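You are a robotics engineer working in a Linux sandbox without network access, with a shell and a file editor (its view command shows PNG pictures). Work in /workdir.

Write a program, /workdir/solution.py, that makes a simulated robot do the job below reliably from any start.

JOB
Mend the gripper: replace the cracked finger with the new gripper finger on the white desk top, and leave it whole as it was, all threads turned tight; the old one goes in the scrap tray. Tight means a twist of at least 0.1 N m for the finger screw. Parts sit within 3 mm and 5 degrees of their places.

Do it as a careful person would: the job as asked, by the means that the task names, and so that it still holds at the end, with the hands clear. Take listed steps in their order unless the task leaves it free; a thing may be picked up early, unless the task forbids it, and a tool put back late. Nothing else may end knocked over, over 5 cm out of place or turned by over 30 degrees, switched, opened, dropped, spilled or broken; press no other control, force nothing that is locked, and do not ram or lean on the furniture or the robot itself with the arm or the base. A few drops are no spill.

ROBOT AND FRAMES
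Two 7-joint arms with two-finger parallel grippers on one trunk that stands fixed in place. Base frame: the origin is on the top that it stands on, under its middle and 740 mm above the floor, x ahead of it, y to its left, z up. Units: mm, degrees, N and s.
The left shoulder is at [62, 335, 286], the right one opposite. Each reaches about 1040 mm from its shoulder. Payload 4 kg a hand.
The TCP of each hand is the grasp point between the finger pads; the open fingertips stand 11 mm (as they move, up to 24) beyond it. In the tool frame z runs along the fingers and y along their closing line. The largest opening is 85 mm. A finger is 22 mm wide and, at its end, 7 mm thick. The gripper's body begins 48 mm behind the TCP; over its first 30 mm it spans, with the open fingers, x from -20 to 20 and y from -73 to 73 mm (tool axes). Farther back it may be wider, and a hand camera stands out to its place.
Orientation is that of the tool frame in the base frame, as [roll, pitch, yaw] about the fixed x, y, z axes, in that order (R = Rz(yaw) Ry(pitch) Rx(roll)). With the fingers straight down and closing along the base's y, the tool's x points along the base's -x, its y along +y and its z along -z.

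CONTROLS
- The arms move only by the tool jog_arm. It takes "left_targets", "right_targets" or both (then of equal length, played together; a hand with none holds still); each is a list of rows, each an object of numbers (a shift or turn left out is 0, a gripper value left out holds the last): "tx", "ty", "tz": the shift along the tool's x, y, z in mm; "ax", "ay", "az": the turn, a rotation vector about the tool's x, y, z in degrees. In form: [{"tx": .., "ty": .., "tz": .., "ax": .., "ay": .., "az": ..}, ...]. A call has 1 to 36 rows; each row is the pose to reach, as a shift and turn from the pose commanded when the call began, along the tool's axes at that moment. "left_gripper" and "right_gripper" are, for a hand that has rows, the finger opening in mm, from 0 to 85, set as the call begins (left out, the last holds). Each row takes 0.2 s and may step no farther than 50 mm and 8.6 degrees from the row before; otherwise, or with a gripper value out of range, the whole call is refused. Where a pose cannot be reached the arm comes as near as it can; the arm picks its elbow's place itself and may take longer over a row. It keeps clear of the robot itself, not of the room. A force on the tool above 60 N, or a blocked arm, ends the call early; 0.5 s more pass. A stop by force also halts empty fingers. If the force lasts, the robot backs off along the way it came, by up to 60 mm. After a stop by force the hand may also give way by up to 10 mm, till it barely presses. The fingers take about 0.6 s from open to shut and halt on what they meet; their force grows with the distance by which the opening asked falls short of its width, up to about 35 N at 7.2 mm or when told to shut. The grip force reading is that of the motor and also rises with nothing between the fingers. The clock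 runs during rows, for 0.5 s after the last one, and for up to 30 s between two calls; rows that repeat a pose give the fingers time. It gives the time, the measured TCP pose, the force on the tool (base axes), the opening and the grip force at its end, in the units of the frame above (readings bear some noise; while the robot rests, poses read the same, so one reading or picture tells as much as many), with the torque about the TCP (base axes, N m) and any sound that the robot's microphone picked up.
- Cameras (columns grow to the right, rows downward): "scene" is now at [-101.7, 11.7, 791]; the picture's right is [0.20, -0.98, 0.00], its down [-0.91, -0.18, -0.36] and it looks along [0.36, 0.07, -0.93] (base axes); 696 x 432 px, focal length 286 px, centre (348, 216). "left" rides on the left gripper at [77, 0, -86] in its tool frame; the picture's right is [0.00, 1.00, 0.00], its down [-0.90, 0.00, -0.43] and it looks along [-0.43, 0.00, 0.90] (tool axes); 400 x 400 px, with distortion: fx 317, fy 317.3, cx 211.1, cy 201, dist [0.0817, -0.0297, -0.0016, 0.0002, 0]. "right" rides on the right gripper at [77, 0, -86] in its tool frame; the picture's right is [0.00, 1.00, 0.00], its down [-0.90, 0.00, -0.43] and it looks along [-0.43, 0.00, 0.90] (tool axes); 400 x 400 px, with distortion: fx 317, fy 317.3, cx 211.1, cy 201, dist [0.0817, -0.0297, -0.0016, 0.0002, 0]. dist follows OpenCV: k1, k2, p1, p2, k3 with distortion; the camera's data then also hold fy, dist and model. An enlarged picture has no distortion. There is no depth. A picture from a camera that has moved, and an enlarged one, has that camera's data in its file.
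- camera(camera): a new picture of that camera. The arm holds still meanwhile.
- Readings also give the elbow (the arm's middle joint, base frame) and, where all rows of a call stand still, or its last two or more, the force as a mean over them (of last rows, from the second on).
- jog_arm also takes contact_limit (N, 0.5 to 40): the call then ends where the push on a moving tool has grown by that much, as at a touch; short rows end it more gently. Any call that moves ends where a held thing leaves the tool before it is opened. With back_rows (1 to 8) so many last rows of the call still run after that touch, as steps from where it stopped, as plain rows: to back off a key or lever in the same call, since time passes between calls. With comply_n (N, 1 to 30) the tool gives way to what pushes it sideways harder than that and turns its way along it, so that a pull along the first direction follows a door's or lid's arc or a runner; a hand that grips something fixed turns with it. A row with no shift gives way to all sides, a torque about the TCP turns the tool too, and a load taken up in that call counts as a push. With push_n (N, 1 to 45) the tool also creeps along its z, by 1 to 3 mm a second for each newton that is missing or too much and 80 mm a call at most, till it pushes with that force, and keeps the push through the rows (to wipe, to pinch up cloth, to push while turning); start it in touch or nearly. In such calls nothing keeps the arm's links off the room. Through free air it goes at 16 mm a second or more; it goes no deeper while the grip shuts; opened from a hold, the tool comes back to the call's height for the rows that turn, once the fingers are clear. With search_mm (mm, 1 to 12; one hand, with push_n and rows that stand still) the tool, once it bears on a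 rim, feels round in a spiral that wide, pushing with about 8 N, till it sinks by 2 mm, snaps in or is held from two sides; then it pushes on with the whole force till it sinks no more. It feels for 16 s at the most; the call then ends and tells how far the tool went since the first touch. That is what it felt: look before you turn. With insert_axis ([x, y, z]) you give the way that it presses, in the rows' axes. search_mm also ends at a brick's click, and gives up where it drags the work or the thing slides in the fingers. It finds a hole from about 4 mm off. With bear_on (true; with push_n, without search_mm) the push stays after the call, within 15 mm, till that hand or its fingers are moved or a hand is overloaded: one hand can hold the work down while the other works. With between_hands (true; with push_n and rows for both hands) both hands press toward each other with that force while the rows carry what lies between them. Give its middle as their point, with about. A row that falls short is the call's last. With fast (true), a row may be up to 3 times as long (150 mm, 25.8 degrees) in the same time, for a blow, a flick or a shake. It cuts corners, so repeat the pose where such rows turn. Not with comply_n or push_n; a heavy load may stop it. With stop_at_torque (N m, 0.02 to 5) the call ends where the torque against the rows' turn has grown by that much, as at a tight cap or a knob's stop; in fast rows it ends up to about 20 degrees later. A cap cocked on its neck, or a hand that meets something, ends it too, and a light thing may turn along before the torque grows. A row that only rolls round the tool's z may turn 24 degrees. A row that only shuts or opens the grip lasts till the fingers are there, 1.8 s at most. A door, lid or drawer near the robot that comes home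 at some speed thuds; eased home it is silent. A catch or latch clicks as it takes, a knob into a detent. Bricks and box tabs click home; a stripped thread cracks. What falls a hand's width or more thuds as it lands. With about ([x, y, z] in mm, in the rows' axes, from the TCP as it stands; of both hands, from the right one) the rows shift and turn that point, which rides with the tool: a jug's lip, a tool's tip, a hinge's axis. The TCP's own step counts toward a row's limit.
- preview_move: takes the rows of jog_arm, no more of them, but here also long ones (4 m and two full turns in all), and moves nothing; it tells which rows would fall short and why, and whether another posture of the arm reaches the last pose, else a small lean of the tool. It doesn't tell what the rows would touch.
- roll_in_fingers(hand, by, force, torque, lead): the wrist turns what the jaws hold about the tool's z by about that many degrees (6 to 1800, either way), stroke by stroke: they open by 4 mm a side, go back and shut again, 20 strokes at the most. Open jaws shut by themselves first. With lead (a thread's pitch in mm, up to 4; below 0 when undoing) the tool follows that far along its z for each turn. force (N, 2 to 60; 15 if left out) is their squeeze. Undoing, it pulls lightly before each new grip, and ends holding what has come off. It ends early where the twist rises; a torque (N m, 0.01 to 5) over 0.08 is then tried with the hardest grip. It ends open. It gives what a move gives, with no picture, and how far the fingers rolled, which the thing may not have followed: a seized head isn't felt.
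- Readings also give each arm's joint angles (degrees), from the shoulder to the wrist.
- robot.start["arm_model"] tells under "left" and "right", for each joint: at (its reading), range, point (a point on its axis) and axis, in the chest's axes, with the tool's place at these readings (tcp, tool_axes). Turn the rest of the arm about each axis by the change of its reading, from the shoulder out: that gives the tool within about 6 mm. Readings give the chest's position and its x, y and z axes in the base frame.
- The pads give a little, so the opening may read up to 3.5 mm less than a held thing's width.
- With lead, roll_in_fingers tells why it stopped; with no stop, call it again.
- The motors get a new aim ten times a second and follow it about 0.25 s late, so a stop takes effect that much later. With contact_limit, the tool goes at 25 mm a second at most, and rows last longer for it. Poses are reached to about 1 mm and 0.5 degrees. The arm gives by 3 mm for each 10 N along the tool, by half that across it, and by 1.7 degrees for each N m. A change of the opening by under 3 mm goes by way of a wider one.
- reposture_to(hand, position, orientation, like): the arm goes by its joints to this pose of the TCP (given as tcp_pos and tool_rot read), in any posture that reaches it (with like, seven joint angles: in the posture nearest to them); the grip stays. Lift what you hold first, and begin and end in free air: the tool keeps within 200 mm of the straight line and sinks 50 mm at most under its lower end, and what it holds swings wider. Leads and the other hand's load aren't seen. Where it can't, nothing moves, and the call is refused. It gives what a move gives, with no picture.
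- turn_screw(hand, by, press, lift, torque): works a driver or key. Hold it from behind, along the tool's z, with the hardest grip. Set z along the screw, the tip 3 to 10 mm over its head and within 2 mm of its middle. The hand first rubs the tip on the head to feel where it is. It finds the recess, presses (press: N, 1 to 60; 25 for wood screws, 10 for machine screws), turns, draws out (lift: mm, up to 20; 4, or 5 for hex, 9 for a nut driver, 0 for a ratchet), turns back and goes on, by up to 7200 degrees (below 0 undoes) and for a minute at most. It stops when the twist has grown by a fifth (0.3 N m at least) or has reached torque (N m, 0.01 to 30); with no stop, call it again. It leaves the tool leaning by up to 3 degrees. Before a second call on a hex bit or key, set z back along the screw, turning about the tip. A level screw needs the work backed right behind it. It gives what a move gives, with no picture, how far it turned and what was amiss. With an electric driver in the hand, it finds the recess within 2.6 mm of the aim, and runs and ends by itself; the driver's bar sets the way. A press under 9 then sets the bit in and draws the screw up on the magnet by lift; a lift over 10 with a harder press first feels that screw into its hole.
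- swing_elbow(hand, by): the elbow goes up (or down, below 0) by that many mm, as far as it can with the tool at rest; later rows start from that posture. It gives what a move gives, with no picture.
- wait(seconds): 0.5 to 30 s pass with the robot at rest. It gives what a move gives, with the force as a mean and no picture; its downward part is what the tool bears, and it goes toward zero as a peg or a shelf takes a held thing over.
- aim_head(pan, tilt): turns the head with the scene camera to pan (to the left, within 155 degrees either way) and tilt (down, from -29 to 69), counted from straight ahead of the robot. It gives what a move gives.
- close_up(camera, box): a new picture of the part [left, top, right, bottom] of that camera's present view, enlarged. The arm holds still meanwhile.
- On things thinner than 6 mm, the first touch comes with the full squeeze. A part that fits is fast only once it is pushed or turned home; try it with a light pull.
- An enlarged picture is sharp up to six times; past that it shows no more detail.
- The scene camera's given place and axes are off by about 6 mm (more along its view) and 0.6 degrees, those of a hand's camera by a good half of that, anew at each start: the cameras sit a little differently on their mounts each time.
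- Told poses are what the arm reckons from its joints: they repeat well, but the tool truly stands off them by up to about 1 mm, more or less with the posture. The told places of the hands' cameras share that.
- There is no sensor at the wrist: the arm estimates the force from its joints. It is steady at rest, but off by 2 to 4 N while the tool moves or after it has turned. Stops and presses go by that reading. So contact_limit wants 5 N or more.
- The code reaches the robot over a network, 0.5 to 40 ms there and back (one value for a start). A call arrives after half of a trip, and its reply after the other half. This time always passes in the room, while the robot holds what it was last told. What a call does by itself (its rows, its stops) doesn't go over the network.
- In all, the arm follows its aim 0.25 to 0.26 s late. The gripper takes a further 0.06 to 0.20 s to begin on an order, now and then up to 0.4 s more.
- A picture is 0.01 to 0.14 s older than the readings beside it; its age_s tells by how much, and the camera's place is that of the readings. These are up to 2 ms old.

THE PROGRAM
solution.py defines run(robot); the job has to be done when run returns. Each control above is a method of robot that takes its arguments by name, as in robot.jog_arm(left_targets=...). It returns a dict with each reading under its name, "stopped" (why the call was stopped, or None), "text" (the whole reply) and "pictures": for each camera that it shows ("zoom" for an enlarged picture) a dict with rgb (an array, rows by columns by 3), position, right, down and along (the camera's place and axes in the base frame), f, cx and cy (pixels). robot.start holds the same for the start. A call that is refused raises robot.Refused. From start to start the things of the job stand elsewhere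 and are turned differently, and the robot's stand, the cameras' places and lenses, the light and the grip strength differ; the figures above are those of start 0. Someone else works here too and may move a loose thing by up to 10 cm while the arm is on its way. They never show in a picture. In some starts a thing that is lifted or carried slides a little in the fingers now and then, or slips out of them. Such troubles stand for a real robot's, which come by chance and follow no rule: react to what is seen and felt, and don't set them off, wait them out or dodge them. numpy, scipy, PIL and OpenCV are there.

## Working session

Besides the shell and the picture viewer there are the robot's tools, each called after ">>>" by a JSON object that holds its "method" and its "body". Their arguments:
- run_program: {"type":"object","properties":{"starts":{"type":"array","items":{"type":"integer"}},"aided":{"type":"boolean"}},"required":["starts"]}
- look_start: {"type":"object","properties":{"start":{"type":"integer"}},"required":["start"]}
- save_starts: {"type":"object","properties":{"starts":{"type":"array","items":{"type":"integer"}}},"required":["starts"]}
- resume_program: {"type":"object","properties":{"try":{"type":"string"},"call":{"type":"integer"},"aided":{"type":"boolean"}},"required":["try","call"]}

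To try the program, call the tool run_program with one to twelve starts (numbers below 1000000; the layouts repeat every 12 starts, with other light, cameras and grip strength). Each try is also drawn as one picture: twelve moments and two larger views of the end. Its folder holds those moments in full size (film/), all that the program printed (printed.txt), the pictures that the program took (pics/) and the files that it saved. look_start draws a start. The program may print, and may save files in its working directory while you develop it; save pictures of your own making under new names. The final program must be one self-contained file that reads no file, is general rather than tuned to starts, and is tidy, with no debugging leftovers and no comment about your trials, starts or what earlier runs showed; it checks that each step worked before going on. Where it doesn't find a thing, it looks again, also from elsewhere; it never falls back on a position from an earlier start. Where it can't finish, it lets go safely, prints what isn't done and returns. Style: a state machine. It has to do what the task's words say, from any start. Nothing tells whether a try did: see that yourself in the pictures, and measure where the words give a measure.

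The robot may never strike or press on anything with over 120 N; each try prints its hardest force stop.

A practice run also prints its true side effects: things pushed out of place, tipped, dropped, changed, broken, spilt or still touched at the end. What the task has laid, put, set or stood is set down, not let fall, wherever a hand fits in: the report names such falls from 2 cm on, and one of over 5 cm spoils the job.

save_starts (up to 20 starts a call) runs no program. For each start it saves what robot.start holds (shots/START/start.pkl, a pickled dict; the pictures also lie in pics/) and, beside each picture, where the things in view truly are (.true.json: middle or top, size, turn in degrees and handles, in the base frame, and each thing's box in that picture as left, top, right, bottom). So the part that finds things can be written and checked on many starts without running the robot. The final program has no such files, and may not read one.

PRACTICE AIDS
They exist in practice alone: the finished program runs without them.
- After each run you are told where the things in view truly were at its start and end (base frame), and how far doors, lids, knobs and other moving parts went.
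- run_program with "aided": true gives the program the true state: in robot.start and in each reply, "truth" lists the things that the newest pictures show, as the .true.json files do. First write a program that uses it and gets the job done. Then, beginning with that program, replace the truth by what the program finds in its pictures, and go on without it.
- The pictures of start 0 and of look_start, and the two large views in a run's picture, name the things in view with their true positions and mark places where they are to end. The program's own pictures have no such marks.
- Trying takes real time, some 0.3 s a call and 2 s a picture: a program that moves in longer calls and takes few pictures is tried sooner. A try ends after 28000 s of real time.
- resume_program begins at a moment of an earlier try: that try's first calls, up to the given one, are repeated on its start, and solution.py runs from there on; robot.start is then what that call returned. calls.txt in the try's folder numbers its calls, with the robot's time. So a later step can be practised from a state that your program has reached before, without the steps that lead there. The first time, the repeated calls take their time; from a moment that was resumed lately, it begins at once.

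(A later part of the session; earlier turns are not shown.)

```bash
cd /workdir && cat src/a_geometry.py src/b_motion.py
```

```text
import itertools
from collections import Counter, namedtuple

import cv2
import numpy as np
from scipy import ndimage
from scipy.optimize import least_squares, minimize
from scipy.sparse.csgraph import dijkstra
from scipy.spatial.transform import Rotation


class Trouble(Exception):
    """A step did not work; the state machine decides what follows."""


class Refusal(Trouble):
    """The robot refused a call, and nothing moved."""


class Slip(Trouble):
    """The held thing has left the fingers."""


# ---------------------------------------------------------------- geometry
# Poses are 4x4 matrices in the base frame; lengths in mm, angles in degrees.

def frame(position=(0, 0, 0), rotation=None):
    pose = np.eye(4)
    pose[:3, 3] = position
    if rotation is not None:
        pose[:3, :3] = rotation
    return pose


def shift(x=0.0, y=0.0, z=0.0):
    return frame((x, y, z))


def turn(x=0.0, y=0.0, z=0.0):
    return frame(rotation=Rotation.from_rotvec([x, y, z], degrees=True).as_matrix())


def level(position, yaw):
    """An upright frame whose x axis points to the azimuth yaw."""
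    return frame(position) @ turn(z=yaw)


def downward(position, azimuth):
    """A tool pose with the fingers straight down and the camera toward azimuth."""
    return level(position, azimuth) @ turn(x=180)


def raised(pose, by):
    return shift(z=by) @ pose


def inverse(pose):
    return np.linalg.inv(pose)


def apply(pose, points):
    return np.asarray(points, float) @ pose[:3, :3].T + pose[:3, 3]


def difference(start, end):
    """Shift and rotation vector from start to end, in the axes of start."""
    step = inverse(start) @ end
    return step[:3, 3], Rotation.from_matrix(step[:3, :3]).as_rotvec(degrees=True)


def between(start, end, share):
    offset, spin = difference(start, end)
    return start @ frame(offset * share) @ turn(*spin * share)


def norm(vector):
    return np.linalg.norm(vector, axis=-1)


def unit(vector):
    return vector / np.maximum(norm(vector), 1e-9)[..., None]


def heading(vector):
    return float(np.degrees(np.arctan2(vector[1], vector[0])))


def wrap(angle):
    return (angle + 180) % 360 - 180


def distance(first, second):
    """How far two poses stand apart, a degree counting as a millimetre."""
    offset, spin = difference(first, second)
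    return norm(offset) + norm(spin)


def balls_along(start, end, count, radius):
    """Rows of (x, y, z, radius) that stand for a rod."""
    return np.c_[np.linspace(start, end, count), np.full(count, radius)]


def moved_balls(pose, balls):
    return np.c_[apply(pose, balls[:, :3]), balls[:, 3]]


# ---------------------------------------------------------------- the arms and the room

UPPER_ARM, FOREARM, WRIST_TO_TCP = 421.0, 314.4, 310.0
JOINT_SIGNS = {"left": (-1, 1, 1, 1, 1, 1, 1), "right": (1, 1, -1, 1, -1, 1, -1)}
SWIVELS = np.radians([0, -10, 10, -22, 22, -36, 36, -52, 52])
FINGERTIP = 24.0            # how far the nearly shut fingertips stand beyond the TCP
LOW_ROOM = 275.0            # below this height, unknown things may stand around the work
SHOULDER_ROOM = 405.0       # the robot itself takes up this much to each side
NOTHING = np.zeros((0, 4))
HAND_BALLS = np.vstack([
    balls_along((0, 0, -310), (0, 0, -190), 4, 46), balls_along((0, 0, -160), (0, 0, -100), 3, 41),
    balls_along((56, -24, -142), (56, 24, -142), 2, 28), [[88, 0, -93, 23], [-34, 0, -98, 25]],
    balls_along((0, -48, -58), (0, 48, -58), 4, 24)])
MAST_BALLS = balls_along((0, 0, 113), (-150, 0, 790), 24, 22)
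MAST_BOXES = [(level((0, 0, 25), 0), (48, 48, 25)), (level((0, 0, 72), 0), (34, 34, 23)),
              (level((-6, 0, 105), 0), (84, 26, 10))]


def spin_matrices(axis, angles):
    cos, sin = np.cos(angles), np.sin(angles)
    first, second = (0, 1) if axis == 2 else (2, 0)
    matrices = np.zeros(angles.shape + (3, 3))
    matrices[..., axis, axis] = 1
    matrices[..., first, first] = matrices[..., second, second] = cos
    matrices[..., second, first], matrices[..., first, second] = sin, -sin
    return matrices


def zyz_branches(matrices):
    """Both sets of z-y-z angles of each rotation, stacked on the last axis but one."""
    middle = np.arccos(np.clip(matrices[..., 2, 2], -1, 1))
    first = np.arctan2(matrices[..., 1, 2], matrices[..., 0, 2])
    last = np.arctan2(matrices[..., 2, 1], -matrices[..., 2, 0])
    return np.stack([np.stack([first, middle, last], -1),
                     np.stack([first + np.pi, -middle, last + np.pi], -1)], -2)


class Arm:
    """Shoulder-elbow-wrist model of an arm, close enough to choose postures and paths."""

    def __init__(self, name, start):
        model = start["arm_model"][name]
        self.shoulder = np.array(start["chest position"]) + (*model["point"][0][:2], 0)
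        self.limits = np.array(model["range"], float)
        self.signs = np.array(JOINT_SIGNS[name])
        self.column = balls_along((*self.shoulder[:2], 20), self.shoulder, 8, 52)
        self.upright = balls_along(self.shoulder, self.shoulder + (0, 0, UPPER_ARM), 10, 52)    # when parked

    def postures(self, poses):
        """Joint angles [pose, option, 7] for each elbow place and branch; NaN out of reach."""
        rotations = poses[:, None, :3, :3]
        line = poses[:, None, :3, 3] - WRIST_TO_TCP * rotations[..., 2] - self.shoulder
        length, along = norm(line)[..., None], unit(line)
        ahead = (UPPER_ARM ** 2 - FOREARM ** 2 + length ** 2) / (2 * length)
        radius = np.sqrt(np.maximum(UPPER_ARM ** 2 - ahead ** 2, 1.0))
        up = unit((0, 0, 1) - along * along[..., 2:])
        aside = np.cos(SWIVELS)[:, None] * up + np.sin(SWIVELS)[:, None] * np.cross(along, up)
        elbow = ahead * along + radius * aside
        upper, fore = unit(elbow), unit(line - elbow)
        hinge = unit(np.cross(upper, fore))
        at_elbow = np.stack([np.cross(hinge, upper), hinge, upper], -1)
        bend = np.arccos(np.clip((upper * fore).sum(-1), -1, 1))
        at_wrist = at_elbow @ spin_matrices(1, bend)
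        joints = np.empty(bend.shape + (2, 2, 7))
        joints[..., :3] = zyz_branches(at_elbow)[..., :, None, :]
        joints[..., 3] = bend[..., None, None]
        joints[..., 4:] = zyz_branches(at_wrist.swapaxes(-1, -2) @ (rotations * (-1, -1, 1)))[..., None, :, :]
        joints = wrap(np.degrees(joints) * self.signs).reshape(len(poses), -1, 7)
        joints[np.abs(ahead[:, 0, 0]) >= UPPER_ARM] = np.nan
        return joints

    def skeleton(self, joints):
        """Elbow, wrist, TCP and tool axes at these joint angles."""
        angles = np.radians(joints * self.signs)
        chain = list(itertools.accumulate(
            (spin_matrices(2 - i % 2, angles[..., i]) for i in range(7)), np.matmul))
        elbow = self.shoulder + UPPER_ARM * chain[2][..., 2]
        wrist = elbow + FOREARM * chain[4][..., 2]
        return elbow, wrist, wrist + WRIST_TO_TCP * chain[6][..., 2], chain[6] * (-1, -1, 1)

    def balls(self, joints, tool_balls):
        """Centres [..., n, 3] and radii of the balls that stand for the moving arm and its tool."""
        elbow, wrist, tcp, axes = self.skeleton(joints)
        links = [self.shoulder + (elbow - self.shoulder) * s for s in (0.45, 0.65, 0.85, 1)]
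        links += [elbow + (wrist - elbow) * s for s in (0.2, 0.4, 0.6, 0.8)]
        tool = tcp[..., None, :] + tool_balls[:, :3] @ axes.swapaxes(-1, -2)
        return np.concatenate([np.stack(links, -2), tool], -2), np.r_[[50] * 8, tool_balls[:, 3]]

    def strain(self, joints):
        """A cost that grows toward the ends of the joints' ranges."""
        share = (joints - self.limits.mean(1)) / (np.diff(self.limits)[:, 0] / 2)
        within = ((joints > self.limits[:, 0] + 4) & (joints < self.limits[:, 1] - 4)).all(-1)
        return np.where(within, 3 * (share ** 10).sum(-1) + 0.5 * (share[..., [2, 4]] ** 2).sum(-1), np.inf)


class Room:
    """What the arms must keep off: the desk, the mast, the known things and all unknown ground."""

    def __init__(self):
        self.things = {}        # name -> list of (pose, half sizes)
        self.sides = np.array([-SHOULDER_ROOM, SHOULDER_ROOM])      # beyond these, a wall may stand

    def free_ground(self):
        """Half planes (normals, offsets) of the outline of the desk area that the work takes up."""
        corners = [apply(pose, np.array(half) * (sx, sy, 0))[:2] for boxes in self.things.values()
                   for pose, half in boxes for sx in (-1, 1) for sy in (-1, 1)]
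        angles = np.radians(np.arange(0, 360, 15))
        normals = np.c_[np.cos(angles), np.sin(angles)]
        return normals, (np.array(corners) @ normals.T).max(0) if corners else np.full(len(normals), -1e4)

    def clearance(self, centres, radii, balls, ignore=()):
        """The least gap between each set of balls and the room."""
        normals, offsets = self.free_ground()
        height = centres[..., 2]
        outside = (centres[..., :2] @ normals.T - offsets).max(-1)
        gap = np.minimum(np.maximum(height - LOW_ROOM, 0.9 * (95 + 0.45 * height - outside)), height + 25)
        gap = np.minimum(gap, np.minimum(centres[..., 1] - self.sides[0], self.sides[1] - centres[..., 1]))
        known = [box for name, boxes in self.things.items() if name not in ignore for box in boxes]
        for pose, half in MAST_BOXES + known:
            local = np.abs(apply(inverse(pose), centres)) - half
            gap = np.minimum(gap, norm(np.maximum(local, 0)))
        squares = (centres ** 2).sum(-1)[..., None] - 2 * centres @ balls[:, :3].T + (balls[:, :3] ** 2).sum(-1)
        gap = np.minimum(gap, (np.sqrt(np.maximum(squares, 0)) - balls[:, 3]).min(-1))
        return (gap - radii).min(-1)


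class Link:
    """The robot's controls, with the newest readings."""

    def __init__(self, robot):
        self.robot = robot
        self.readings = dict(robot.start)

    def call(self, control, **arguments):
        try:
            reply = getattr(self.robot, control)(**arguments)
        except self.robot.Refused as refusal:
            raise Refusal(f"{control} was refused: {refusal}") from None
        self.readings.update(reply)
        return reply


class Hand:
    """One arm with its gripper: straight moves, touches and checked travel."""

    def __init__(self, name, link, room):
        self.name, self.link, self.room = name, link, room
        self.arm = Arm(name, link.robot.start)
        side = np.sign(self.arm.shoulder[1])
        self.parkings = [level((*self.arm.shoulder[:2], 430), side * outward) @ downward((reach, 0, 0), 0)
                         for outward, reach in ((-7, 320), (0, 240), (30, 260), (60, 250), (90, 240))]
        self.home = self.parkings[0]
        self.other = None
        self.held, self.load = None, NOTHING        # the held thing's name, and its balls in the tool frame
        self.aim = self.pose                        # the pose last commanded

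    def reading(self, what):
        return np.array(self.link.readings[f"{self.name}_{what}"], float)

    @property
    def pose(self):
        axes = Rotation.from_euler("xyz", self.reading("tool_rot"), degrees=True).as_matrix()
        return frame(self.reading("tcp_pos"), axes)

    @property
    def opening(self):
        return float(self.reading("opening"))

    @property
    def joints(self):
        return self.reading("joint angles")

    # planning

    def tool_balls(self, opening=None, load=None):
        half = (self.opening if opening is None else opening) / 2
        fingers = [[0, side * (half + out), z, radius] for side in (-1, 1)
                   for out, z, radius in ((4, 10, 10), (6, -8, 12), (14, -30, 17))]
        return np.vstack([HAND_BALLS, fingers, self.load if load is None else load])

    def body(self, joints=None, opening=None, load=None):
        """The balls of the arm and its tool in one or more postures."""
        centres, radii = self.arm.balls(self.joints if joints is None else joints, self.tool_balls(opening, load))
        return np.c_[centres.reshape(-1, 3), np.resize(radii, centres.size // 3)]

    def clearance(self, joints, tool_balls, others, ignore=()):
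        """Gap to the room and to the other arm's balls; to the own column for all but the upper arm."""
        centres, radii = self.arm.balls(joints, tool_balls)
        balls = np.vstack([MAST_BALLS, self.other.arm.column, others])
        own = norm(centres[..., 8:, None, :] - self.arm.column[:, :3]) - self.arm.column[:, 3]
        return np.minimum(self.room.clearance(centres, radii, balls, ignore), (own.min(-1) - radii[8:]).min(-1))

    def plan(self, poses, opening=None, load=None, ignore=(), others=None):
        """Cost and joint angles of the best posture for all these poses, with the other arm parked."""
        joints = self.arm.postures(np.array(poses))
        cost = self.arm.strain(joints).max(0) + np.repeat(SWIVELS ** 2 * 2, 4)
        cost[(np.abs(np.diff(joints, axis=0)) > 150).any((0, 2))] = np.inf
        usable = np.isfinite(cost)
        if usable.any():
            others = self.other.arm.upright if others is None else others
            gap = self.clearance(joints[:, usable], self.tool_balls(opening, load), others, ignore).min(0)
            cost[usable] += np.where(gap > 2, (np.maximum(30 - gap, 0) / 14) ** 2, np.inf)
        best = int(np.argmin(cost))
        return cost[best], joints[:, best]

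    # straight moves

    def check(self, stopped):
        if self.held and self.opening < 3 or "left the tool" in (stopped or ""):
            thing, self.held, self.load = self.held, None, NOTHING
            raise Slip(f"the {thing} slipped out of the {self.name} hand")

    def play(self, poses, grip=None, **options):
        """Passes through the poses, a row each; returns why it stopped, or None."""
        for first in range(0, len(poses), 36):
            part = poses[first:first + 36]
            rows = [dict(zip(("tx", "ty", "tz", "ax", "ay", "az"), map(float, np.r_[difference(self.aim, pose)])))
                    for pose in part]
            if grip is not None:
                options[f"{self.name}_gripper"] = float(grip)
            reply = self.link.call("jog_arm", **{f"{self.name}_targets": rows}, **options)
            short = "out of reach" in reply["text"]
            self.aim = self.pose if reply["stopped"] or short else part[-1]
            self.check(reply["stopped"])
            if short:
                raise Trouble(f"the {self.name} hand fell short of its aim")
            if reply["stopped"]:
                return reply["stopped"]
        return None

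    def line(self, target, step=45.0):
        offset, spin = difference(self.aim, target)
        count = max(1, int(np.ceil(max(norm(offset) / step, norm(spin) / 8.3))))
        return [between(self.aim, target, (i + 1) / count) for i in range(count)]

    def move(self, target, grip=None, step=45.0, **options):
        """A straight move through free air."""
        stopped = self.play(self.line(target, step), grip, **options)
        if stopped:
            raise Trouble(f"the {self.name} hand was stopped: {stopped}")

    def touch(self, target, force, step=3.0):
        """Moves slowly toward the target; tells whether something was met on the way."""
        return self.play(self.line(target, step), contact_limit=force) is not None

    def press(self, target, limit=14.0):
        """Leans toward a target just inside a surface; returns by how much the hand stays short of it."""
        way = unit(target[:3, 3] - self.aim[:3, 3])
        self.touch(target, limit)
        return float((target[:3, 3] - self.pose[:3, 3]) @ way)

    def take(self, thing, widths, load):
        """Shuts the fingers on a thing whose width lies in the given range."""
        self.play([self.aim], 0)
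        if not widths[0] < self.opening < widths[1]:
            found = self.opening
            self.release(min(widths[1] + 14, 85))
            raise Trouble(f"the {self.name} hand shut to {found:.0f} mm and has not got the {thing}")
        self.held, self.load = thing, load

    def release(self, opening):
        self.held, self.load = None, NOTHING
        self.play([self.aim], opening)

    # travel by the joints

    def reposture(self, target, joints):
        """One leg by the joints; tells whether the robot agreed to it."""
        angles = Rotation.from_matrix(target[:3, :3]).as_euler("xyz", degrees=True)
        try:
            reply = self.link.call("reposture_to", hand=self.name, position=target[:3, 3].tolist(),
                                   orientation=angles.tolist(), like=joints.tolist())
        except Refusal:
            return False
        self.aim = self.pose if reply["stopped"] else target
        self.check(reply["stopped"])
        if reply["stopped"]:
            raise Trouble(f"the {self.name} hand was stopped: {reply['stopped']}")
        return True

    def leg_cost(self, start, end, others):
        """The cost of going straight by the joints between two postures; infinite if unsafe."""
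        path = np.linspace(start, end, 21)
        tcp = self.arm.skeleton(path)[2]
        if norm(tcp - np.linspace(tcp[0], tcp[-1], 21)).max() > 170 or tcp[:, 2].min() < tcp[[0, -1], 2].min() - 35:
            return np.inf
        gaps = self.clearance(path, self.tool_balls(), others)
        wanted = np.minimum(np.minimum(gaps[0] - 3 + 0.15 * norm(tcp - tcp[0]),
                                       gaps[-1] - 3 + 0.15 * norm(tcp - tcp[-1])), 35)
        lack = np.maximum(wanted - gaps, 0).max()
        return np.inf if lack > 20 else 25 + np.abs(end - start).max() + lack ** 2

    def waypoints(self, start, goal, others):
        """Clear poses above the way between two postures, each with a posture to match."""
        wishes = [(self.home, start), (self.home, goal)]
        for share in (0, 0.5, 1):
            near = start + share * (goal - start)
            pose = frame(*self.arm.skeleton(near)[2:])
            inward = (*unit(self.home[:2, 3] - pose[:2, 3]), 0)
            wishes += [(frame(np.multiply(inward, across) + (0, 0, up)) @ pose, near)
                       for across, up in ((0, 80), (0, 170), (90, 120), (150, 260))]
        for pose, near in wishes:
            options = self.arm.postures(pose[None])[0]
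            cost = self.arm.strain(options) + np.nan_to_num(norm(options - near)) / 30
            best = options[np.argmin(cost)]
            if np.isfinite(cost.min()) and self.clearance(best, self.tool_balls(), others) > 25:
                yield pose, best

    def travel(self, target, joints):
        """Goes by the joints to a pose in free air, by way of higher poses where need be."""
        others = self.other.body()
        stops = [(self.pose, self.joints), (target, joints)] + list(self.waypoints(self.joints, joints, others))
        costs = np.zeros((len(stops), len(stops)))
        for i, k in itertools.combinations(range(len(stops)), 2):
            costs[i, k] = costs[k, i] = self.leg_cost(stops[i][1], stops[k][1], others)
        here = 0
        while here != 1:
            following = dijkstra(costs, indices=1, return_predecessors=True)[1][here]
            if following < 0:
                raise Trouble(f"no clear way for the {self.name} arm")
            if self.reposture(*stops[following]):
                here = following
            else:
                costs[here, following] = costs[following, here] = np.inf

    def gap_to(self, balls, joints=None):
        own = self.body(joints)
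        return (norm(own[:, None, :3] - balls[:, :3]) - own[:, None, 3] - balls[:, 3]).min()

    def park(self, away_from):
        """Goes to the parking place that keeps best out of the way of these balls."""
        def cost(option):
            _, (effort, (joints,)) = option
            if not np.isfinite(effort):
                return np.inf
            return effort + (max(150 - self.gap_to(away_from, joints), 0) / 35) ** 2 + norm(joints - self.joints) / 200

        poses = [raised(pose, 90 if self.held else 0) for pose in self.parkings]
        best = min(((pose, self.plan([pose], others=NOTHING)) for pose in poses), key=cost)
        if not np.isfinite(cost(best)):
            raise Trouble(f"no place to park the {self.name} arm")
        pose, (_, (joints,)) = best
        if distance(self.pose, pose) > 10:
            self.travel(pose, joints)

    def go(self, target, postures):
        """Travels to the first of the planned postures, once the other arm is out of the way of them all."""
        self.other.park(self.body(np.vstack([postures, np.linspace(self.joints, postures[0], 4)[1:]])))
        self.travel(target, postures[0])
```

```bash
cd /workdir && cat src/c_vision.py
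```

```text
# ---------------------------------------------------------------- pictures

def camera_pose(picture):
    axes = np.column_stack([picture[name] for name in ("right", "down", "along")])
    return frame(picture["position"], Rotation.from_matrix(axes).as_matrix())


class View:
    """An enlarged picture with its pinhole camera and its white-balanced colours."""

    def __init__(self, picture, correction):
        self.told = camera_pose(picture)
        self.pose = self.told @ correction
        self.focal, self.centre = picture["f"], np.array([picture["cx"], picture["cy"]]) - 0.5
        self.rgb = cv2.GaussianBlur(picture["rgb"].astype(np.float32), (0, 0), 1.0) + 4
        red, green, blue = np.moveaxis(np.log(self.rgb), -1, 0)
        neutral = (np.abs(red - green) < 0.22) & (np.abs(green - blue) < 0.3)
        if neutral.mean() > 0.05:
            self.rgb /= np.median(self.rgb[neutral & (green >= np.median(green[neutral]))], axis=0)
        else:
            self.rgb /= np.percentile(self.rgb.max(-1), 90)
        red, green, blue = np.moveaxis(np.log(self.rgb), -1, 0)
        self.redness, self.yellowness, self.light = red - green, green - blue, self.rgb.max(-1)

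    def mask(self, colour):
        (least_red, most_red), (least_yellow, most_yellow) = COLOURS[colour]
        return ((self.redness > least_red) & (self.redness < most_red) & (self.light > 0.2)
                & (self.yellowness > least_yellow) & (self.yellowness < most_yellow))

    def pixels(self, points):
        local = (np.asarray(points) - self.pose[:3, 3]) @ self.pose[:3, :3]
        return self.centre + self.focal * local[..., :2] / np.maximum(local[..., 2:], 1.0)

    def ray(self, pixel):
        return self.pose[:3, :3] @ np.r_[(np.asarray(pixel) - self.centre) / self.focal, 1]

    def ground(self, pixel, height):
        """The point at this height that shows at the pixel."""
        ray = self.ray(pixel)
        return self.pose[:3, 3] + ray * (height - self.pose[2, 3]) / min(ray[2], -0.05)

    def pixel_size(self, point):
        return abs((point - self.pose[:3, 3]) @ self.pose[:3, 2]) / self.focal

    def sample(self, image, points):
        """The image's values where these points show."""
        columns, rows = np.moveaxis(self.pixels(points), -1, 0)
        return ndimage.map_coordinates(image.astype(np.float32), (rows, columns), order=1, mode="nearest")

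    def blobs(self, colour, height, least, most):
        """(mask, corner, middle) of each patch of this colour whose area in mm2 lies in the range."""
        mask = cv2.morphologyEx(self.mask(colour).astype(np.uint8), cv2.MORPH_OPEN, np.ones((3, 3)))
        if colour == "tan":
            mask = cv2.morphologyEx(mask, cv2.MORPH_CLOSE, np.ones((5, 5)))
        labels = ndimage.label(ndimage.binary_fill_holes(mask))[0]
        for index, (rows, columns) in enumerate(ndimage.find_objects(labels), 1):
            patch, corner = labels[rows, columns] == index, np.array([columns.start, rows.start])
            middle = self.ground(corner + ndimage.center_of_mass(patch)[::-1], height)
            if least < patch.sum() * self.pixel_size(middle) ** 2 < most:
                yield patch, corner, middle


class Eye:
    """A camera, with the correction of its told place once that is known."""

    def __init__(self, name, link, carrier=np.eye(4)):
        picture = link.robot.start["pictures"][name]
        self.name, self.link = name, link
        self.size = np.array(picture["rgb"].shape[1::-1])
        self.focal, self.centre = picture["f"], np.array([picture["cx"], picture["cy"]])
        self.mount = inverse(carrier) @ camera_pose(picture)
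        self.correction = np.eye(4)

    def picture(self, low, high):
        box = [int(round(value)) for value in (*low, *high)]
        return self.link.call("close_up", camera=self.name, box=box)["pictures"]["zoom"]

    def wide(self):
        return View(self.picture((0, 0), self.size), self.correction)

    def close(self, carrier, point, half):
        """A view of what lies within so many mm of the point."""
        local = apply(inverse(carrier @ self.mount @ self.correction), point)
        radius = np.clip(self.focal * half / max(local[2], 1), self.size.min() / 12, self.size.min() / 2)
        middle = np.clip(self.centre + self.focal * local[:2] / max(local[2], 1), radius, self.size - radius)
        return View(self.picture(middle - radius, middle + radius), self.correction)

    def panorama(self, corners):
        """One sharp view, pieced together from four, of the ground that these corners span."""
        pixels = np.clip(self.wide().pixels(corners), 0, self.size)
        tile = self.size * min((np.ptp(pixels, axis=0) / self.size).max(), 1) / 2
        middle = np.clip((pixels.min(0) + pixels.max(0)) / 2, tile, self.size - tile)
        tiles = [self.picture(np.maximum(low - 2, 0), np.minimum(low + tile + 2, self.size))
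                 for low in middle - tile * np.array([(0, 0), (0, 1), (1, 0), (1, 1)])]
        centre = np.max([(tile["cx"], tile["cy"]) for tile in tiles], 0)
        canvas = np.zeros((*self.size[::-1] * 2, 3), np.uint8)
        for tile in tiles:
            scale = tiles[0]["f"] / tile["f"]
            placing = np.c_[np.eye(2) * scale, centre - scale * np.array([tile["cx"], tile["cy"]])]
            cv2.warpAffine(tile["rgb"], placing, canvas.shape[1::-1], canvas, cv2.INTER_NEAREST, cv2.BORDER_TRANSPARENT)
        return View(dict(tiles[0], rgb=canvas, cx=centre[0], cy=centre[1]), self.correction)


# ---------------------------------------------------------------- the things and how they are found
# A finger's frame lies under the middle of its foot; x points away from its upright.

def prism(profile, width):
    return np.array([(x, y, z) for x, z in profile for y in (-width / 2, width / 2)], float)


def resting(solids, rotation):
    """The frame of solids that lie so turned on a level, with their middle above the origin."""
    corners = apply(rotation, np.vstack(solids))
    return shift(*-corners[:, :2].mean(0), -corners[:, 2].min()) @ rotation


COLOURS = {"orange": ((0.38, 1.2), (0.28, 2.0)), "tan": ((0.14, 0.42), (0.11, 0.6)),
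           "red": ((0.5, 2.5), (-0.3, 0.3)), "green": ((-1.5, -0.18), (0.15, 1.2))}
FINGER = [prism([(-32, 0), (32, 0), (32, 8), (-32, 8)], 24),
          prism([(-29, 8), (-15, 8), (-23, 70), (-29, 70)], 24)]
FINGER_RESTS = [resting(FINGER, rotation) for rotation in
                (turn(), turn(x=90), turn(x=-90), turn(y=-90), turn(y=131.5))]
FOOT = 8.0                      # thickness of a finger's foot
HOLES = np.array([(20, 0, FOOT), (-2, 0, FOOT)], float)     # the outer and the inner one
POCKET_FLOOR = 74.0
OTHER_FINGER = shift(x=-98) @ turn(z=180)
TRAY = [prism([(-68, 0), (68, 0), (70, 28), (-70, 28)], 109)]
TRAY_FLOOR = 4.0
HOLE_WIDTH, HEAD_WIDTH = 7.4, 10.5
HEAD_RIM = 3.0                  # height of the visible rim of a screw's head over its underside
SHANK = 13.0                    # length of a screw under its head
DRIVER_LENGTH, NECK = 204.0, 90.0       # from the screwdriver's rear end to its tip and to its green neck


def match(view, blob, solids, rests, height):
    """(overlap, pose) of the placement of the solids on a level that best explains the blob."""
    patch, corner, middle = blob
    scale = min(1.0, 70 / max(patch.shape))
    margin = int(max(patch.shape) * 0.4) + 4
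    seen = cv2.resize(np.pad(patch, margin).astype(np.float32), None, fx=scale, fy=scale, interpolation=cv2.INTER_AREA)
    seen = cv2.GaussianBlur(seen, (0, 0), 1.0)

    def drawn(pose):
        canvas = np.zeros(seen.shape, np.uint8)
        for corners in solids:
            outline = (view.pixels(apply(pose, corners)) - corner + margin + 0.5) * scale - 0.5
            cv2.fillConvexPoly(canvas, cv2.convexHull(np.int32(outline * 16)), 255, cv2.LINE_AA, 4)
        return cv2.GaussianBlur(canvas.astype(np.float32) / 255, (0, 0), 1.0)

    def misfit(place, rest):
        shape = drawn(level((*place[:2], height), place[2]) @ rest)
        return 1 - 2 * (shape * seen).sum() / ((shape ** 2).sum() + (seen ** 2).sum())

    def centred(yaw, rest):
        moments = cv2.moments(drawn(level((*middle[:2], height), yaw) @ rest))
        pixel = np.array([moments["m10"], moments["m01"]]) / max(moments["m00"], 1e-6)
        shown = view.ground((pixel + 0.5) / scale - 0.5 + corner - margin, middle[2])
        return np.r_[2 * middle[:2] - shown[:2], yaw]

    guesses = sorted(((centred(yaw, rest), rest) for rest in rests for yaw in range(0, 360, 15)),
                     key=lambda guess: misfit(*guess))
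    fits = [(minimize(misfit, place, (rest,), "Nelder-Mead", options={
        "initial_simplex": place + np.vstack([np.zeros(3), np.diag([2, 2, 6])]), "xatol": 0.15, "fatol": 1e-4}), rest)
        for place, rest in guesses[:3]]
    fit, rest = min(fits, key=lambda fit: fit[0].fun)
    return 1 - fit.fun, level((*fit.x[:2], height), fit.x[2]) @ rest


def find_fingers(view, colour, height=0.0, rests=FINGER_RESTS):
    return [match(view, blob, FINGER, rests, height) for blob in view.blobs(colour, height + 18, 500, 4500)]


def find_trays(view):
    return [match(view, blob, TRAY, [turn()], 0.0) for blob in view.blobs("red", 15, 9000, 24000)]


def find_mounts(view):
    """Poses of a mounted tan finger that faces an orange one."""
    tan = view.mask("tan")
    found = []
    for overlap, intact in find_fingers(view, "orange", POCKET_FLOOR, FINGER_RESTS[:1]):
        cracked = intact @ OTHER_FINGER
        foot = [(x, y, FOOT) for x in (-10, 6, 9, 12, 28) for y in (-8, -4, 4, 8)]
        found.append((overlap * min(1.0, 0.5 + view.sample(tan, apply(cracked, foot)).mean()), cracked))
    return found


def find_drivers(view):
    """Frames at the rear end of a screwdriver, x toward its tip: two green bands round a dark grip."""
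    bands = [middle for _, _, middle in view.blobs("green", 16, 200, 1400)]
    found = []
    for cap, collar in itertools.permutations(bands, 2):
        if 68 < norm(collar - cap) < 98:
            pose = level((*collar[:2], 13), heading(collar - cap)) @ turn(y=3) @ shift(x=-NECK)

            def light(along, across):
                return view.sample(view.light, apply(pose, [[(x, y, 0) for y in across] for x in along]))

            grip = (light(range(30, 71, 5), (-4, 0, 4)) < 0.5).mean()
            beyond = light(range(125, 200, 5), np.arange(-12, 13))
            shaft = np.abs(beyond[:, 7:18] - np.median(beyond, axis=1, keepdims=True)).max(1)
            found.append((grip * (0.8 + 0.2 * np.minimum(shaft / 0.25, 1).mean()), pose))
    return found


def find_circles(view, pose, middles, diameter, leeway):
    """Screw heads or holes on a finger's foot, looked for about these points of the finger's frame.

    Returns their places in the base frame and how clear each is, from 0 to about 1."""
    cell, radius = 0.15, diameter / 2
    span = np.arange(-leeway - radius - 3, leeway + radius + 3.01, cell)
    grid = np.stack([*np.meshgrid(span, span, indexing="ij"), np.zeros((len(span),) * 2)], -1)
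    excess = view.rgb[..., 0] - view.rgb[..., 2]
    tops = np.array([view.sample(excess, apply(pose, middle + grid)) for middle in middles])
    tops /= max(np.percentile(tops, 90), 0.1)
    near = np.arange(-int((radius + 2) / cell), int((radius + 2) / cell) + 1) * cell
    outward = np.hypot(*np.meshgrid(near, near)) - radius
    ring = outward * np.exp(-(outward / 0.7) ** 2) / np.maximum(outward + radius, 1)
    edges = np.array([cv2.filter2D(top, -1, ring / ring[ring > 0].sum()) for top in tops])
    together = ndimage.maximum_filter(edges, (1, 13, 13)).min(0) * (np.abs(grid).max(-1) <= leeway)
    common = grid[np.unravel_index(together.argmax(), together.shape)]
    places, strengths = [], []
    for middle, edge in zip(middles, edges):
        edge = edge * (norm(grid - common) < 2.8)
        weights = np.maximum(edge - 0.93 * edge.max(), 0) + 1e-12
        places.append(middle + np.average(grid.reshape(-1, 3), 0, weights.ravel()))
        strengths.append(edge.max())
    return apply(pose, places), np.array(strengths)


def find_bit(view, expected):
    """The pixel of the held screwdriver's black tip, where it stands alone against bright ground."""
    size = view.pixel_size(expected)
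    dark = cv2.morphologyEx((view.light < 0.55).astype(np.uint8), cv2.MORPH_OPEN, np.ones((3, 3)))
    labels, count = ndimage.label(dark)
    found = []
    for index in range(1, count + 1):
        patch = labels == index
        if 8 < patch.sum() * size ** 2 < 36:
            away = ndimage.distance_transform_edt(~patch) * size
            rows, columns = np.nonzero(patch)
            plain = (view.light[(away > 1) & (away < 5)] > 0.7).mean()
            if plain > 0.85 and 4.5 < np.ptp(columns) * size < 7.5:
                found.append(np.array([columns.mean(), rows.mean()]))
    return min(found, key=lambda pixel: norm(pixel - view.pixels(expected)), default=None)


def adjust(sightings, guess):
    """The camera's correction and the seat's pose that explain several views of the seat's two screws."""
    def unpack(values):
        return frame(values[:3]) @ turn(*values[3:6]), level((*values[6:8], POCKET_FLOOR), values[8])

    def residuals(values):
        correction, seat = unpack(values)
        heads = apply(seat, HOLES + (0, 0, HEAD_RIM))
        errors = []
        for view, pixels in sightings:
            view.pose = view.told @ correction
            errors.append((view.pixels(heads) - pixels).ravel() * view.pixel_size(heads[0]))
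        return np.r_[np.concatenate(errors) / 0.12, values[:6] / (2, 2, 5, 0.35, 0.35, 0.35)]

    fit = least_squares(residuals, np.r_[np.zeros(6), guess[:2, 3], heading(guess[:3, 0])])
    residuals(fit.x)
    return (*unpack(fit.x), 0.12 * np.abs(fit.fun[:-6]).max())
```

```bash
cd /workdir && cat src/d_bench.py src/e_driver.py
```

```text
# ---------------------------------------------------------------- the bench: where things are

SURE = 0.85                 # the least score at which a thing counts as found
DESK_CORNERS = [(x, y, 0) for x in (-90, 700) for y in (-520, 520)]
SIDE_ROOM = 620.0           # a work place leaves about this much room to each side of the work
SIZES = {"tray": ((0, 0, 14), (70, 55, 14)), "screwdriver": ((102, 0, 0), (102, 16, 16)),
         "new finger": ((0, 0, 35), (32, 12, 35)), "old finger": ((0, 0, 35), (32, 12, 35))}
GRIPPER_BOXES = [((-49, 0, -33), (100, 28, 41)), ((-49, 0, -69), (115, 58, 5)),
                 ((-24, 0, 36), (9, 13, 34)), ((-74, 0, 36), (9, 13, 34))]
Option = namedtuple("Option", "cost hand poses joints detail")


def cheapest(options, purpose):
    best = min(options, key=lambda option: option.cost, default=None)
    if best is None or not np.isfinite(best.cost):
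        raise Trouble(f"no arm can reach to {purpose}")
    return best


def option(hand, poses, penalty=0.0, detail=None, **circumstances):
    cost, joints = hand.plan(poses, **circumstances)
    return Option(cost + penalty, hand, poses, joints, detail)


class Bench:
    """The two hands, the cameras and what is known of the things on the desk."""

    def __init__(self, robot):
        self.link, self.room = Link(robot), Room()
        self.hands = left, right = [Hand(name, self.link, self.room) for name in ("left", "right")]
        left.other, right.other = right, left
        self.head = Eye("scene", self.link)
        self.eyes = {hand: Eye(hand.name, self.link, hand.pose) for hand in self.hands}
        self.places = {}            # thing -> its pose when last seen
        self.seats = {}             # calibrated hand -> the cracked finger's seat as that hand reckons it

    def note(self, thing, pose):
        self.places[thing] = pose
        boxes = GRIPPER_BOXES if thing == "seat" else [SIZES[thing]]
        self.room.things[thing] = [(pose @ frame(middle), half) for middle, half in boxes]
        if thing == "seat":
            middle = apply(pose, GRIPPER_BOXES[0][0])[1]
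            self.room.sides = np.array([min(middle - SIDE_ROOM, -SHOULDER_ROOM), max(middle + SIDE_ROOM, SHOULDER_ROOM)])

    def lifted(self, thing):
        """Keeps only the ground that the thing stood on."""
        self.room.things[thing] = [(level((*pose[:2, 3], 0), heading(pose[:3, 0])), (*half[:2], 0))
                                   for pose, half in self.room.things[thing]]

    def view(self, hand, point, half):
        return self.eyes[hand].close(hand.pose, point, half)

    def candidates(self, thing, view):
        """(score, pose) of what looks like the thing, best first."""
        if thing == "seat":
            found = find_mounts(view)
        elif thing == "tray":
            found = find_trays(view)
        elif thing == "screwdriver":
            found = find_drivers(view)
        elif thing == "old finger":
            found = find_fingers(view, "tan", TRAY_FLOOR)
        else:
            intact = apply(self.places["seat"] @ OTHER_FINGER, (-10, 0, 18))
            found = [(score, pose) for score, pose in find_fingers(view, "orange")
                     if norm(view.ground(view.pixels(apply(pose, (-10, 0, 18))), intact[2]) - intact) > 32]
        return sorted(found, key=lambda candidate: -candidate[0])

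    def spot(self, thing, view):
        """Notes the thing's pose if the view shows it clearly."""
        found = self.candidates(thing, view)
        if found and found[0][0] > SURE:
            self.note(thing, found[0][1])
            return True
        return False

    def overlook(self, point):
        """Brings a hand's camera high over the point; returns its view, or None where no arm gets there."""
        options = [option(hand, [pose], (6 if hand.held else 0) + distance(hand.pose, pose) / 300 + aside / 200)
                   for hand in self.hands for azimuth in range(0, 360, 45) for aside in (0, 120, 240)
                   for pose in [level((*point[:2], 480 if hand.held else 360), azimuth) @ downward((aside, 0, 0), 0)]]
        try:
            best = cheapest(options, "look")
            best.hand.go(best.poses[0], best.joints)
        except Slip:
            raise
        except Trouble:
            return None
        return self.eyes[best.hand].wide()

    def search(self, thing, panorama=None):
        """Looks for the thing with the head's camera, then with the hands' from ever farther afield."""
        if panorama is None:
            for hand in self.hands:
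                hand.park(hand.other.body())
            panorama = self.head.panorama(DESK_CORNERS)
        if self.spot(thing, panorama):
            return
        if any(self.spot(thing, self.eyes[hand].wide()) for hand in self.hands):
            return
        middle = self.places.get(thing, self.places.get("seat", shift(250)))[:2, 3]
        grid = sorted(itertools.product((100, 320, 540), (-440, -220, 0, 220, 440)), key=lambda at: norm(at - middle))
        doubtful = [pose[:2, 3] for score, pose in self.candidates(thing, panorama)[:2] if score > 0.5]
        for point in sorted(doubtful + [middle], key=lambda at: norm(at - middle)) + grid:
            view = self.overlook(point)
            if view and self.spot(thing, view):
                return
        raise Trouble(f"the {thing} is nowhere to be seen")

    def approach(self, thing, options_for, opening=None):
        """Brings a hand over the thing, looking again until it lies where the plan has it.

        options_for gives the ways to deal with the thing at a pose; each begins with a pose to look from."""
        for _ in range(6):
            planned = self.places[thing]
            best = cheapest(options_for(planned), f"the {thing}")
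            if best.hand.held:
                return best
            best.hand.go(best.poses[0], best.joints)
            if opening is not None:
                best.hand.release(opening)
            if not self.spot(thing, self.eyes[best.hand].wide()):
                self.search(thing)
            elif distance(planned, self.places[thing]) < 30 or thing == "tray" and norm((planned - self.places[thing])[:3, 3]) < 25:
                return best
        raise Trouble(f"the {thing} does not stay where it was seen")

    def calibrate(self, hand):
        """Finds the errors of the hand's camera by looking at the cracked finger's screws from all round."""
        seat = self.places["seat"]
        heads = HOLES + (0, 0, HEAD_RIM)
        stops = []
        for azimuth, heights in ((-100, (100, 130)), (-50, (176, 140)), (0, (100, 130)), (50, (176, 140)), (100, (100, 130))):
            options = [option(hand, [seat @ downward((9, 0, height), azimuth + aside)], rank + abs(aside) / 15, opening=85)
                       for rank, height in enumerate(heights) for aside in (0, -15, 15)]
            best = min(options, key=lambda each: each.cost)
            if best.cost < 5:
                stops.append(best)
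        if len(stops) < 4:
            return
        if norm(stops[0].joints - hand.joints) > norm(stops[-1].joints - hand.joints):
            stops.reverse()
        hand.go(raised(stops[0].poses[0], 40), np.vstack([hand.plan([raised(stops[0].poses[0], 40)] + stops[0].poses)[1]]
                                                         + [stop.joints for stop in stops]))
        found = find_fingers(self.view(hand, apply(seat, (0, 0, 20)), 75), "tan", POCKET_FLOOR, FINGER_RESTS[:1])
        score, seen = max(found, key=lambda each: each[0], default=(0, None))
        if score < 0.8 or distance(seen, seat) > 40:
            raise Trouble("the cracked finger is not where it seemed to be")
        over = seen @ inverse(seat)
        sightings = []
        for stop in stops:
            hand.travel(over @ stop.poses[0], stop.joints[0])
            view = self.view(hand, apply(seen, heads.mean(0)), 30)
            places, clearness = find_circles(view, seen, heads, HEAD_WIDTH, 14)
            if clearness.min() > 0.3:
                sightings.append((view, view.pixels(places)))
        if len(sightings) < 3:
            raise Trouble("the cracked finger's screws cannot be made out")
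        seen = adjust(sightings, seen)[1]
        sightings = [(view, view.pixels(find_circles(view, seen, heads, HEAD_WIDTH, 2)[0])) for view, _ in sightings]
        correction, seen, misfit = adjust(sightings, seen)
        if misfit > 0.7:
            raise Trouble(f"the views of the {hand.name} camera do not agree")
        self.eyes[hand].correction, self.seats[hand] = correction, seen
        self.note("seat", seen)

# ---------------------------------------------------------------- the screwdriver
# Its frame lies at its rear end, x toward the tip. One hand picks it up by the neck and passes it
# to the other, which holds it from behind.

DRIVER_BALLS = np.vstack([balls_along((14, 0, 0), (96, 0, 0), 5, 17), balls_along((120, 0, 0), (200, 0, 0), 5, 5)])
TIP_AT_PALM = (0.0, 0.0, 156.0)     # the tip in the tool frame when the rear end touches the palm
BLACK_MIDDLE = 5.0                  # seen from the hand, the black tip's middle lies so far before its end
STROKE = 49.0                       # half of a stroke: a quarter turn and the bit's play
PRESS = 2.6                         # the bit is aimed so far below where it rests
SEATED, LOOSE = 1.1, 6.0            # the tip's height over the foot in a seated and in a loose screw
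TWIST = 0.35                        # N m at which tightening stops


def neck_grasps():
    """(penalty, tool pose in the screwdriver's frame) for a hand that comes from above."""
    for azimuth, pitch, roll in itertools.product((0, 180), (0, -12, 12, -24, 24, -34, 34), (0, -14, 14, -28, 28)):
        grasp = shift(x=NECK) @ turn(x=roll) @ turn(y=pitch - 3) @ downward((0, 0, 15 + abs(roll) / 7), azimuth)
        yield (pitch / 20) ** 2 + (roll / 12) ** 2 + azimuth / 180, grasp


class Screwdriver:
    """Fetching, using and putting back the screwdriver."""

    def __init__(self, bench):
        self.bench = bench
        self.home = None            # where it was picked up and has to lie in the end
        self.astray = False         # whether it has left its home
        self.tip = np.array(TIP_AT_PALM)
        self.sight = None           # the camera's line to the black tip, in the tool frame
        self.azimuth = None         # the middle of the strokes

    @property
    def hand(self):
        return next((hand for hand in self.bench.hands if hand.held == "screwdriver"), None)

    @property
    def bit(self):
        """The frame at the tip, z along the shaft, in the tool frame."""
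        return frame(self.tip) @ turn(*np.degrees(np.cross((0, 0, 1), unit(self.tip))))

    @property
    def rear_grasp(self):
        return shift(x=DRIVER_LENGTH) @ turn(y=90) @ inverse(self.bit)

    def upright(self, point, azimuth):
        """The tool pose that holds the screwdriver plumb with its tip at the point."""
        return downward(point, azimuth) @ inverse(self.bit)

    # from the desk to the working hand and back

    def work_options(self, hand):
        seat = self.bench.seats[hand]
        outward = heading(seat[:3, 0])
        load = moved_balls(inverse(self.rear_grasp), DRIVER_BALLS)
        for aside in range(-140, 141, 20):
            azimuth = outward + aside
            poses = [self.upright(apply(seat, (9, 0, 90)), outward + np.clip(aside, -100, 100))]
            poses += [self.upright(apply(seat, hole + (0, 0, rise)), azimuth + swing)
                      for hole, rise in zip(HOLES, (30, 0)) for swing in (-STROKE, STROKE)]
            yield option(hand, poses, abs(aside) / 200, azimuth, opening=34, load=load, ignore=["seat"])

    def desk_options(self, hand, pose):
        for penalty, grasp in neck_grasps():
            at = pose @ grasp
            poses = [at @ shift(z=-150), at @ shift(z=-60), at, raised(at, 90)]
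            yield option(hand, poses, penalty, grasp, opening=52, load=NOTHING, ignore=["screwdriver"])

    def meeting(self, picker, grasp):
        """Where the two hands can both hold it, as low and as near to the middle of the work as may be."""
        worker, room = picker.other, self.bench.room
        normals, offsets = room.free_ground()
        spots = [((np.maximum((normals @ (x, y) - offsets).max() + 40, 0) / 45) ** 2 + abs(y) / 150 + z / 70, (x, y, z))
                 for x in range(200, 500, 50) for y in (-80, 0, 80) for z in (260, 320, 380, 440)]
        toward = heading(picker.arm.shoulder - worker.arm.shoulder)
        load, best = moved_balls(inverse(grasp), DRIVER_BALLS), (np.inf,)
        for remoteness, spot in sorted(spots):
            if remoteness + 1.5 > best[0]:
                break
            for aside, dip, roll in itertools.product((-30, 0, 30), (25, 40, 55), (-25, 0, 25)):
                pose = level(spot, toward + aside) @ turn(y=dip) @ turn(x=roll) @ shift(x=-60)
                neck = option(picker, [pose @ grasp @ shift(z=-70), pose @ grasp], remoteness, opening=52, load=load)
                for quarter in range(4 if neck.cost < best[0] else 0):
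                    at = pose @ turn(x=90 * quarter) @ self.rear_grasp
                    rear = option(worker, [at @ shift(z=-90), at], opening=56, load=NOTHING)
                    if neck.cost + rear.cost < best[0]:
                        others = picker.body(neck.joints, 52, NOTHING)
                        if worker.clearance(rear.joints, worker.tool_balls(56, NOTHING), others).min() > 3:
                            best = (neck.cost + rear.cost, neck, rear)
        if not np.isfinite(best[0]):
            raise Trouble("the hands cannot meet to pass the screwdriver")
        return best[1:]

    def pick_up(self, pickers):
        """Lifts it by the neck with one of the (penalty, hand); returns the hand and its grasp."""
        bench = self.bench
        best = bench.approach("screwdriver", lambda pose: (
            each._replace(cost=each.cost + penalty) for penalty, hand in pickers
            for each in self.desk_options(hand, pose)), 52)
        hand, grasp, seen = best.hand, best.detail, bench.places["screwdriver"]
        hand.move(seen @ grasp @ shift(z=-75))
        if bench.spot("screwdriver", bench.eyes[hand].wide()) and distance(seen, bench.places["screwdriver"]) > 15:
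            raise Trouble("the screwdriver has been moved")
        at = bench.places["screwdriver"] @ grasp
        hand.move(at @ shift(z=-35))
        if hand.press(at) > 8:
            raise Trouble("something is in the way of the screwdriver's neck")
        hand.take("screwdriver", (20, 34), moved_balls(inverse(grasp), DRIVER_BALLS))
        if not self.astray:
            self.home = bench.places["screwdriver"]
        self.astray = True
        bench.lifted("screwdriver")
        hand.move(raised(hand.aim, 90), step=20)
        return hand, grasp

    def fetch(self):
        self.tip = np.array(TIP_AT_PALM)
        picker, grasp = self.pick_up([(min(each.cost for each in self.work_options(hand)), hand.other)
                                      for hand in self.bench.seats])
        worker = picker.other
        neck, rear = self.meeting(picker, grasp)
        picker.go(neck.poses[1], neck.joints[1:])
        worker.release(56)
        load, picker.load = picker.load, NOTHING
        try:
            worker.travel(rear.poses[0], rear.joints[0])
        finally:
            picker.load = load
        picker.check(None)
        worker.move(rear.poses[1] @ shift(z=-60))
        if worker.press(rear.poses[1] @ shift(z=-10), 9) > 4:
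            worker.move(rear.poses[0])
            raise Trouble("the screwdriver's handle does not enter the jaws")
        worker.touch(rear.poses[1] @ shift(z=12), 6, 1.5)
        worker.take("screwdriver", (26, 38), moved_balls(inverse(self.rear_grasp), DRIVER_BALLS))
        picker.release(52)
        picker.move(neck.poses[0])

    def lay_down(self, hand, grasp):
        at = self.home @ grasp
        best = cheapest([option(hand, [raised(at, 90), at], load=NOTHING, ignore=["screwdriver"])], "the screwdriver's place")
        hand.go(best.poses[0], best.joints)
        hand.move(raised(at, 15), step=25)
        hand.press(raised(at, -3), 9)
        hand.release(52)
        self.astray = False
        self.bench.note("screwdriver", self.home)
        hand.move(at @ shift(z=-110))

    def stow(self):
        worker = self.hand
        picker = worker.other
        grasp = cheapest(self.desk_options(picker, self.home), "the screwdriver's place").detail
        neck, rear = self.meeting(picker, grasp)
        worker.go(rear.poses[1], rear.joints[1:])
        picker.release(52)
        picker.travel(neck.poses[0], neck.joints[0])
        worker.check(None)
        picker.move(neck.poses[1] @ shift(z=-40))
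        if picker.press(neck.poses[1], 9) > 5:
            picker.move(neck.poses[0])
            raise Trouble("the screwdriver's neck does not enter the jaws")
        picker.take("screwdriver", (20, 34), moved_balls(inverse(grasp), DRIVER_BALLS))
        worker.release(56)
        worker.move(rear.poses[0])
        self.lay_down(picker, grasp)

    # at the screws

    def set_length(self, length):
        origin, ray = self.sight
        black = origin + ray * (length - BLACK_MIDDLE - origin[2]) / ray[2]
        self.tip = black + BLACK_MIDDLE * unit(black)

    def measure(self):
        """Finds the tip in the hand, by sight over bare desk and by touch on the finger's foot."""
        hand = self.hand
        seat = self.bench.seats[hand]
        best = cheapest(self.work_options(hand), "the screws")
        self.azimuth = best.detail
        if distance(hand.pose, best.poses[0]) < 170:
            hand.move(raised(hand.aim, max(best.poses[0][2, 3] - hand.aim[2, 3], 0)))
        else:
            hand.go(best.poses[0], best.joints)
        ahead = best.poses[0][:3, 0]
        spots = [frame(seat[:3, :3] @ (along, across, 0)) @ best.poses[0]
                 for along, across in ((0, 70), (0, -70), (70, 0), (70, 70), (70, -70), (0, 110), (0, -110))]
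        for spot in sorted(spots, key=lambda spot: spot[:3, 3] @ ahead):
            if hand.plan([best.poses[0], spot])[0] < best.cost + 3:
                hand.move(spot)
                expected = apply(hand.pose, self.tip)
                view = self.bench.view(hand, expected, 28)
                pixel = find_bit(view, expected)
                if pixel is not None:
                    break
        else:
            raise Trouble("the screwdriver's tip cannot be made out")
        tool = view.told @ inverse(self.bench.eyes[hand].mount)
        self.sight = apply(inverse(tool), view.pose[:3, 3]), tool[:3, :3].T @ view.ray(pixel)
        self.set_length(self.tip[2])
        foot = apply(seat, (9, 7, FOOT))
        hand.move(self.upright(foot + (0, 0, 82), self.azimuth))
        hand.move(self.upright(foot + (0, 0, 14), self.azimuth))
        for _ in range(3):
            hand.touch(self.upright(foot - (0, 0, 10), self.azimuth), 6, 2)
            if hand.press(raised(hand.pose, -2.0)) > 1.2:
                break
            hand.aim = hand.pose
        length = self.tip[2] + apply(hand.pose, self.tip)[2] - foot[2]
        hand.move(raised(hand.pose, 30))
        if abs(length - TIP_AT_PALM[2]) > 14:
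            raise Trouble("the screwdriver's tip did not meet the foot")
        self.set_length(length)

    def aim_at(self, index, rise):
        """The place of a screw whose head stands so high, as seen from right above it."""
        hand = self.hand
        seat = self.bench.seats[hand]
        outward = heading(seat[:3, 0])
        head = HOLES[index] + (0, 0, HEAD_RIM + rise)
        hand.move(raised(hand.aim, max(seat[2, 3] + 40 - apply(hand.aim, self.tip)[2], 0)))
        hand.move(self.upright(apply(seat, head + (0, 0, 32)), outward + np.clip(wrap(self.azimuth - outward), -100, 100)))
        places, clearness = find_circles(self.bench.view(hand, apply(seat, head), 20), seat, [head], HEAD_WIDTH, 3)
        if clearness[0] < 0.25:
            raise Trouble("a screw's head is not where it should be")
        return places[0] - (0, 0, HEAD_RIM + rise)

    def stroke(self, place, height, way, **options):
        """Lifts the bit, turns it back, sets it in and turns it (way 1 undoes, -1 tightens).

        Returns the tip's height over the foot, and the angle at which the turn was stopped, if it was."""
        hand = self.hand

        def at(rise, swing):
            return self.upright(place + (0, 0, rise), self.azimuth + swing)

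        swing = wrap(heading(hand.aim[:3, 0]) - self.azimuth)
        back = np.linspace(swing, -way * STROKE, int(abs(swing + way * STROKE) / 8.3) + 2)
        poses = hand.line(at(height + 5, swing), 12) + [at(height + 5.5, angle) for angle in back]
        if hand.play(poses + [at(height + 1, back[-1]), at(height - PRESS, back[-1])]):
            raise Trouble("the screwdriver met something on its way into the screw")
        stopped = hand.play([at(height - PRESS, way * angle) for angle in np.linspace(-STROKE, STROKE, 13)[1:]], **options)
        reached = apply(hand.pose, self.tip)[2] - place[2]
        return reached, wrap(heading(hand.pose[:3, 0]) - self.azimuth) if stopped else None

    def draw_out(self):
        self.hand.move(raised(self.hand.pose, 30))

    def undo(self, index, heights):
        """Turns a screw out until it rises no more; heights keeps the tip's height after each stroke."""
        place = self.aim_at(index, heights[index] - SEATED)
        history = []
        while len(history) < 32:
            heights[index] = np.clip(self.stroke(place, heights[index], 1)[0], SEATED, LOOSE + 1)
            history.append(heights[index])
            if len(history) > 4 and history[-1] - history[-4] < 0.3:
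                break
        self.draw_out()
        if abs(heights[index] - LOOSE) > 0.8:
            raise Trouble("the screw does not come up")

    def run_in(self, index, heights, until):
        """Turns a screw in until the tip is down to that height, or until it is tight; tells whether it is."""
        place = self.aim_at(index, heights[index] - SEATED)
        history, stops, tight = [], [], False
        while not tight and heights[index] > until:
            height, angle = self.stroke(place, heights[index], -1, stop_at_torque=TWIST)
            heights[index] = np.clip(height, SEATED - 1, LOOSE + 1)
            history.append(height)
            stops = stops + [angle] if angle is not None else []
            tight = len(stops) > 1 and abs(stops[-1] - stops[-2]) < 15 and height < SEATED + 0.9
            if not tight and len(history) > 7 and history[-7] - history[-1] < 0.4:
                self.draw_out()
                raise Trouble("the screw does not go in")
        self.draw_out()
        return tight
```

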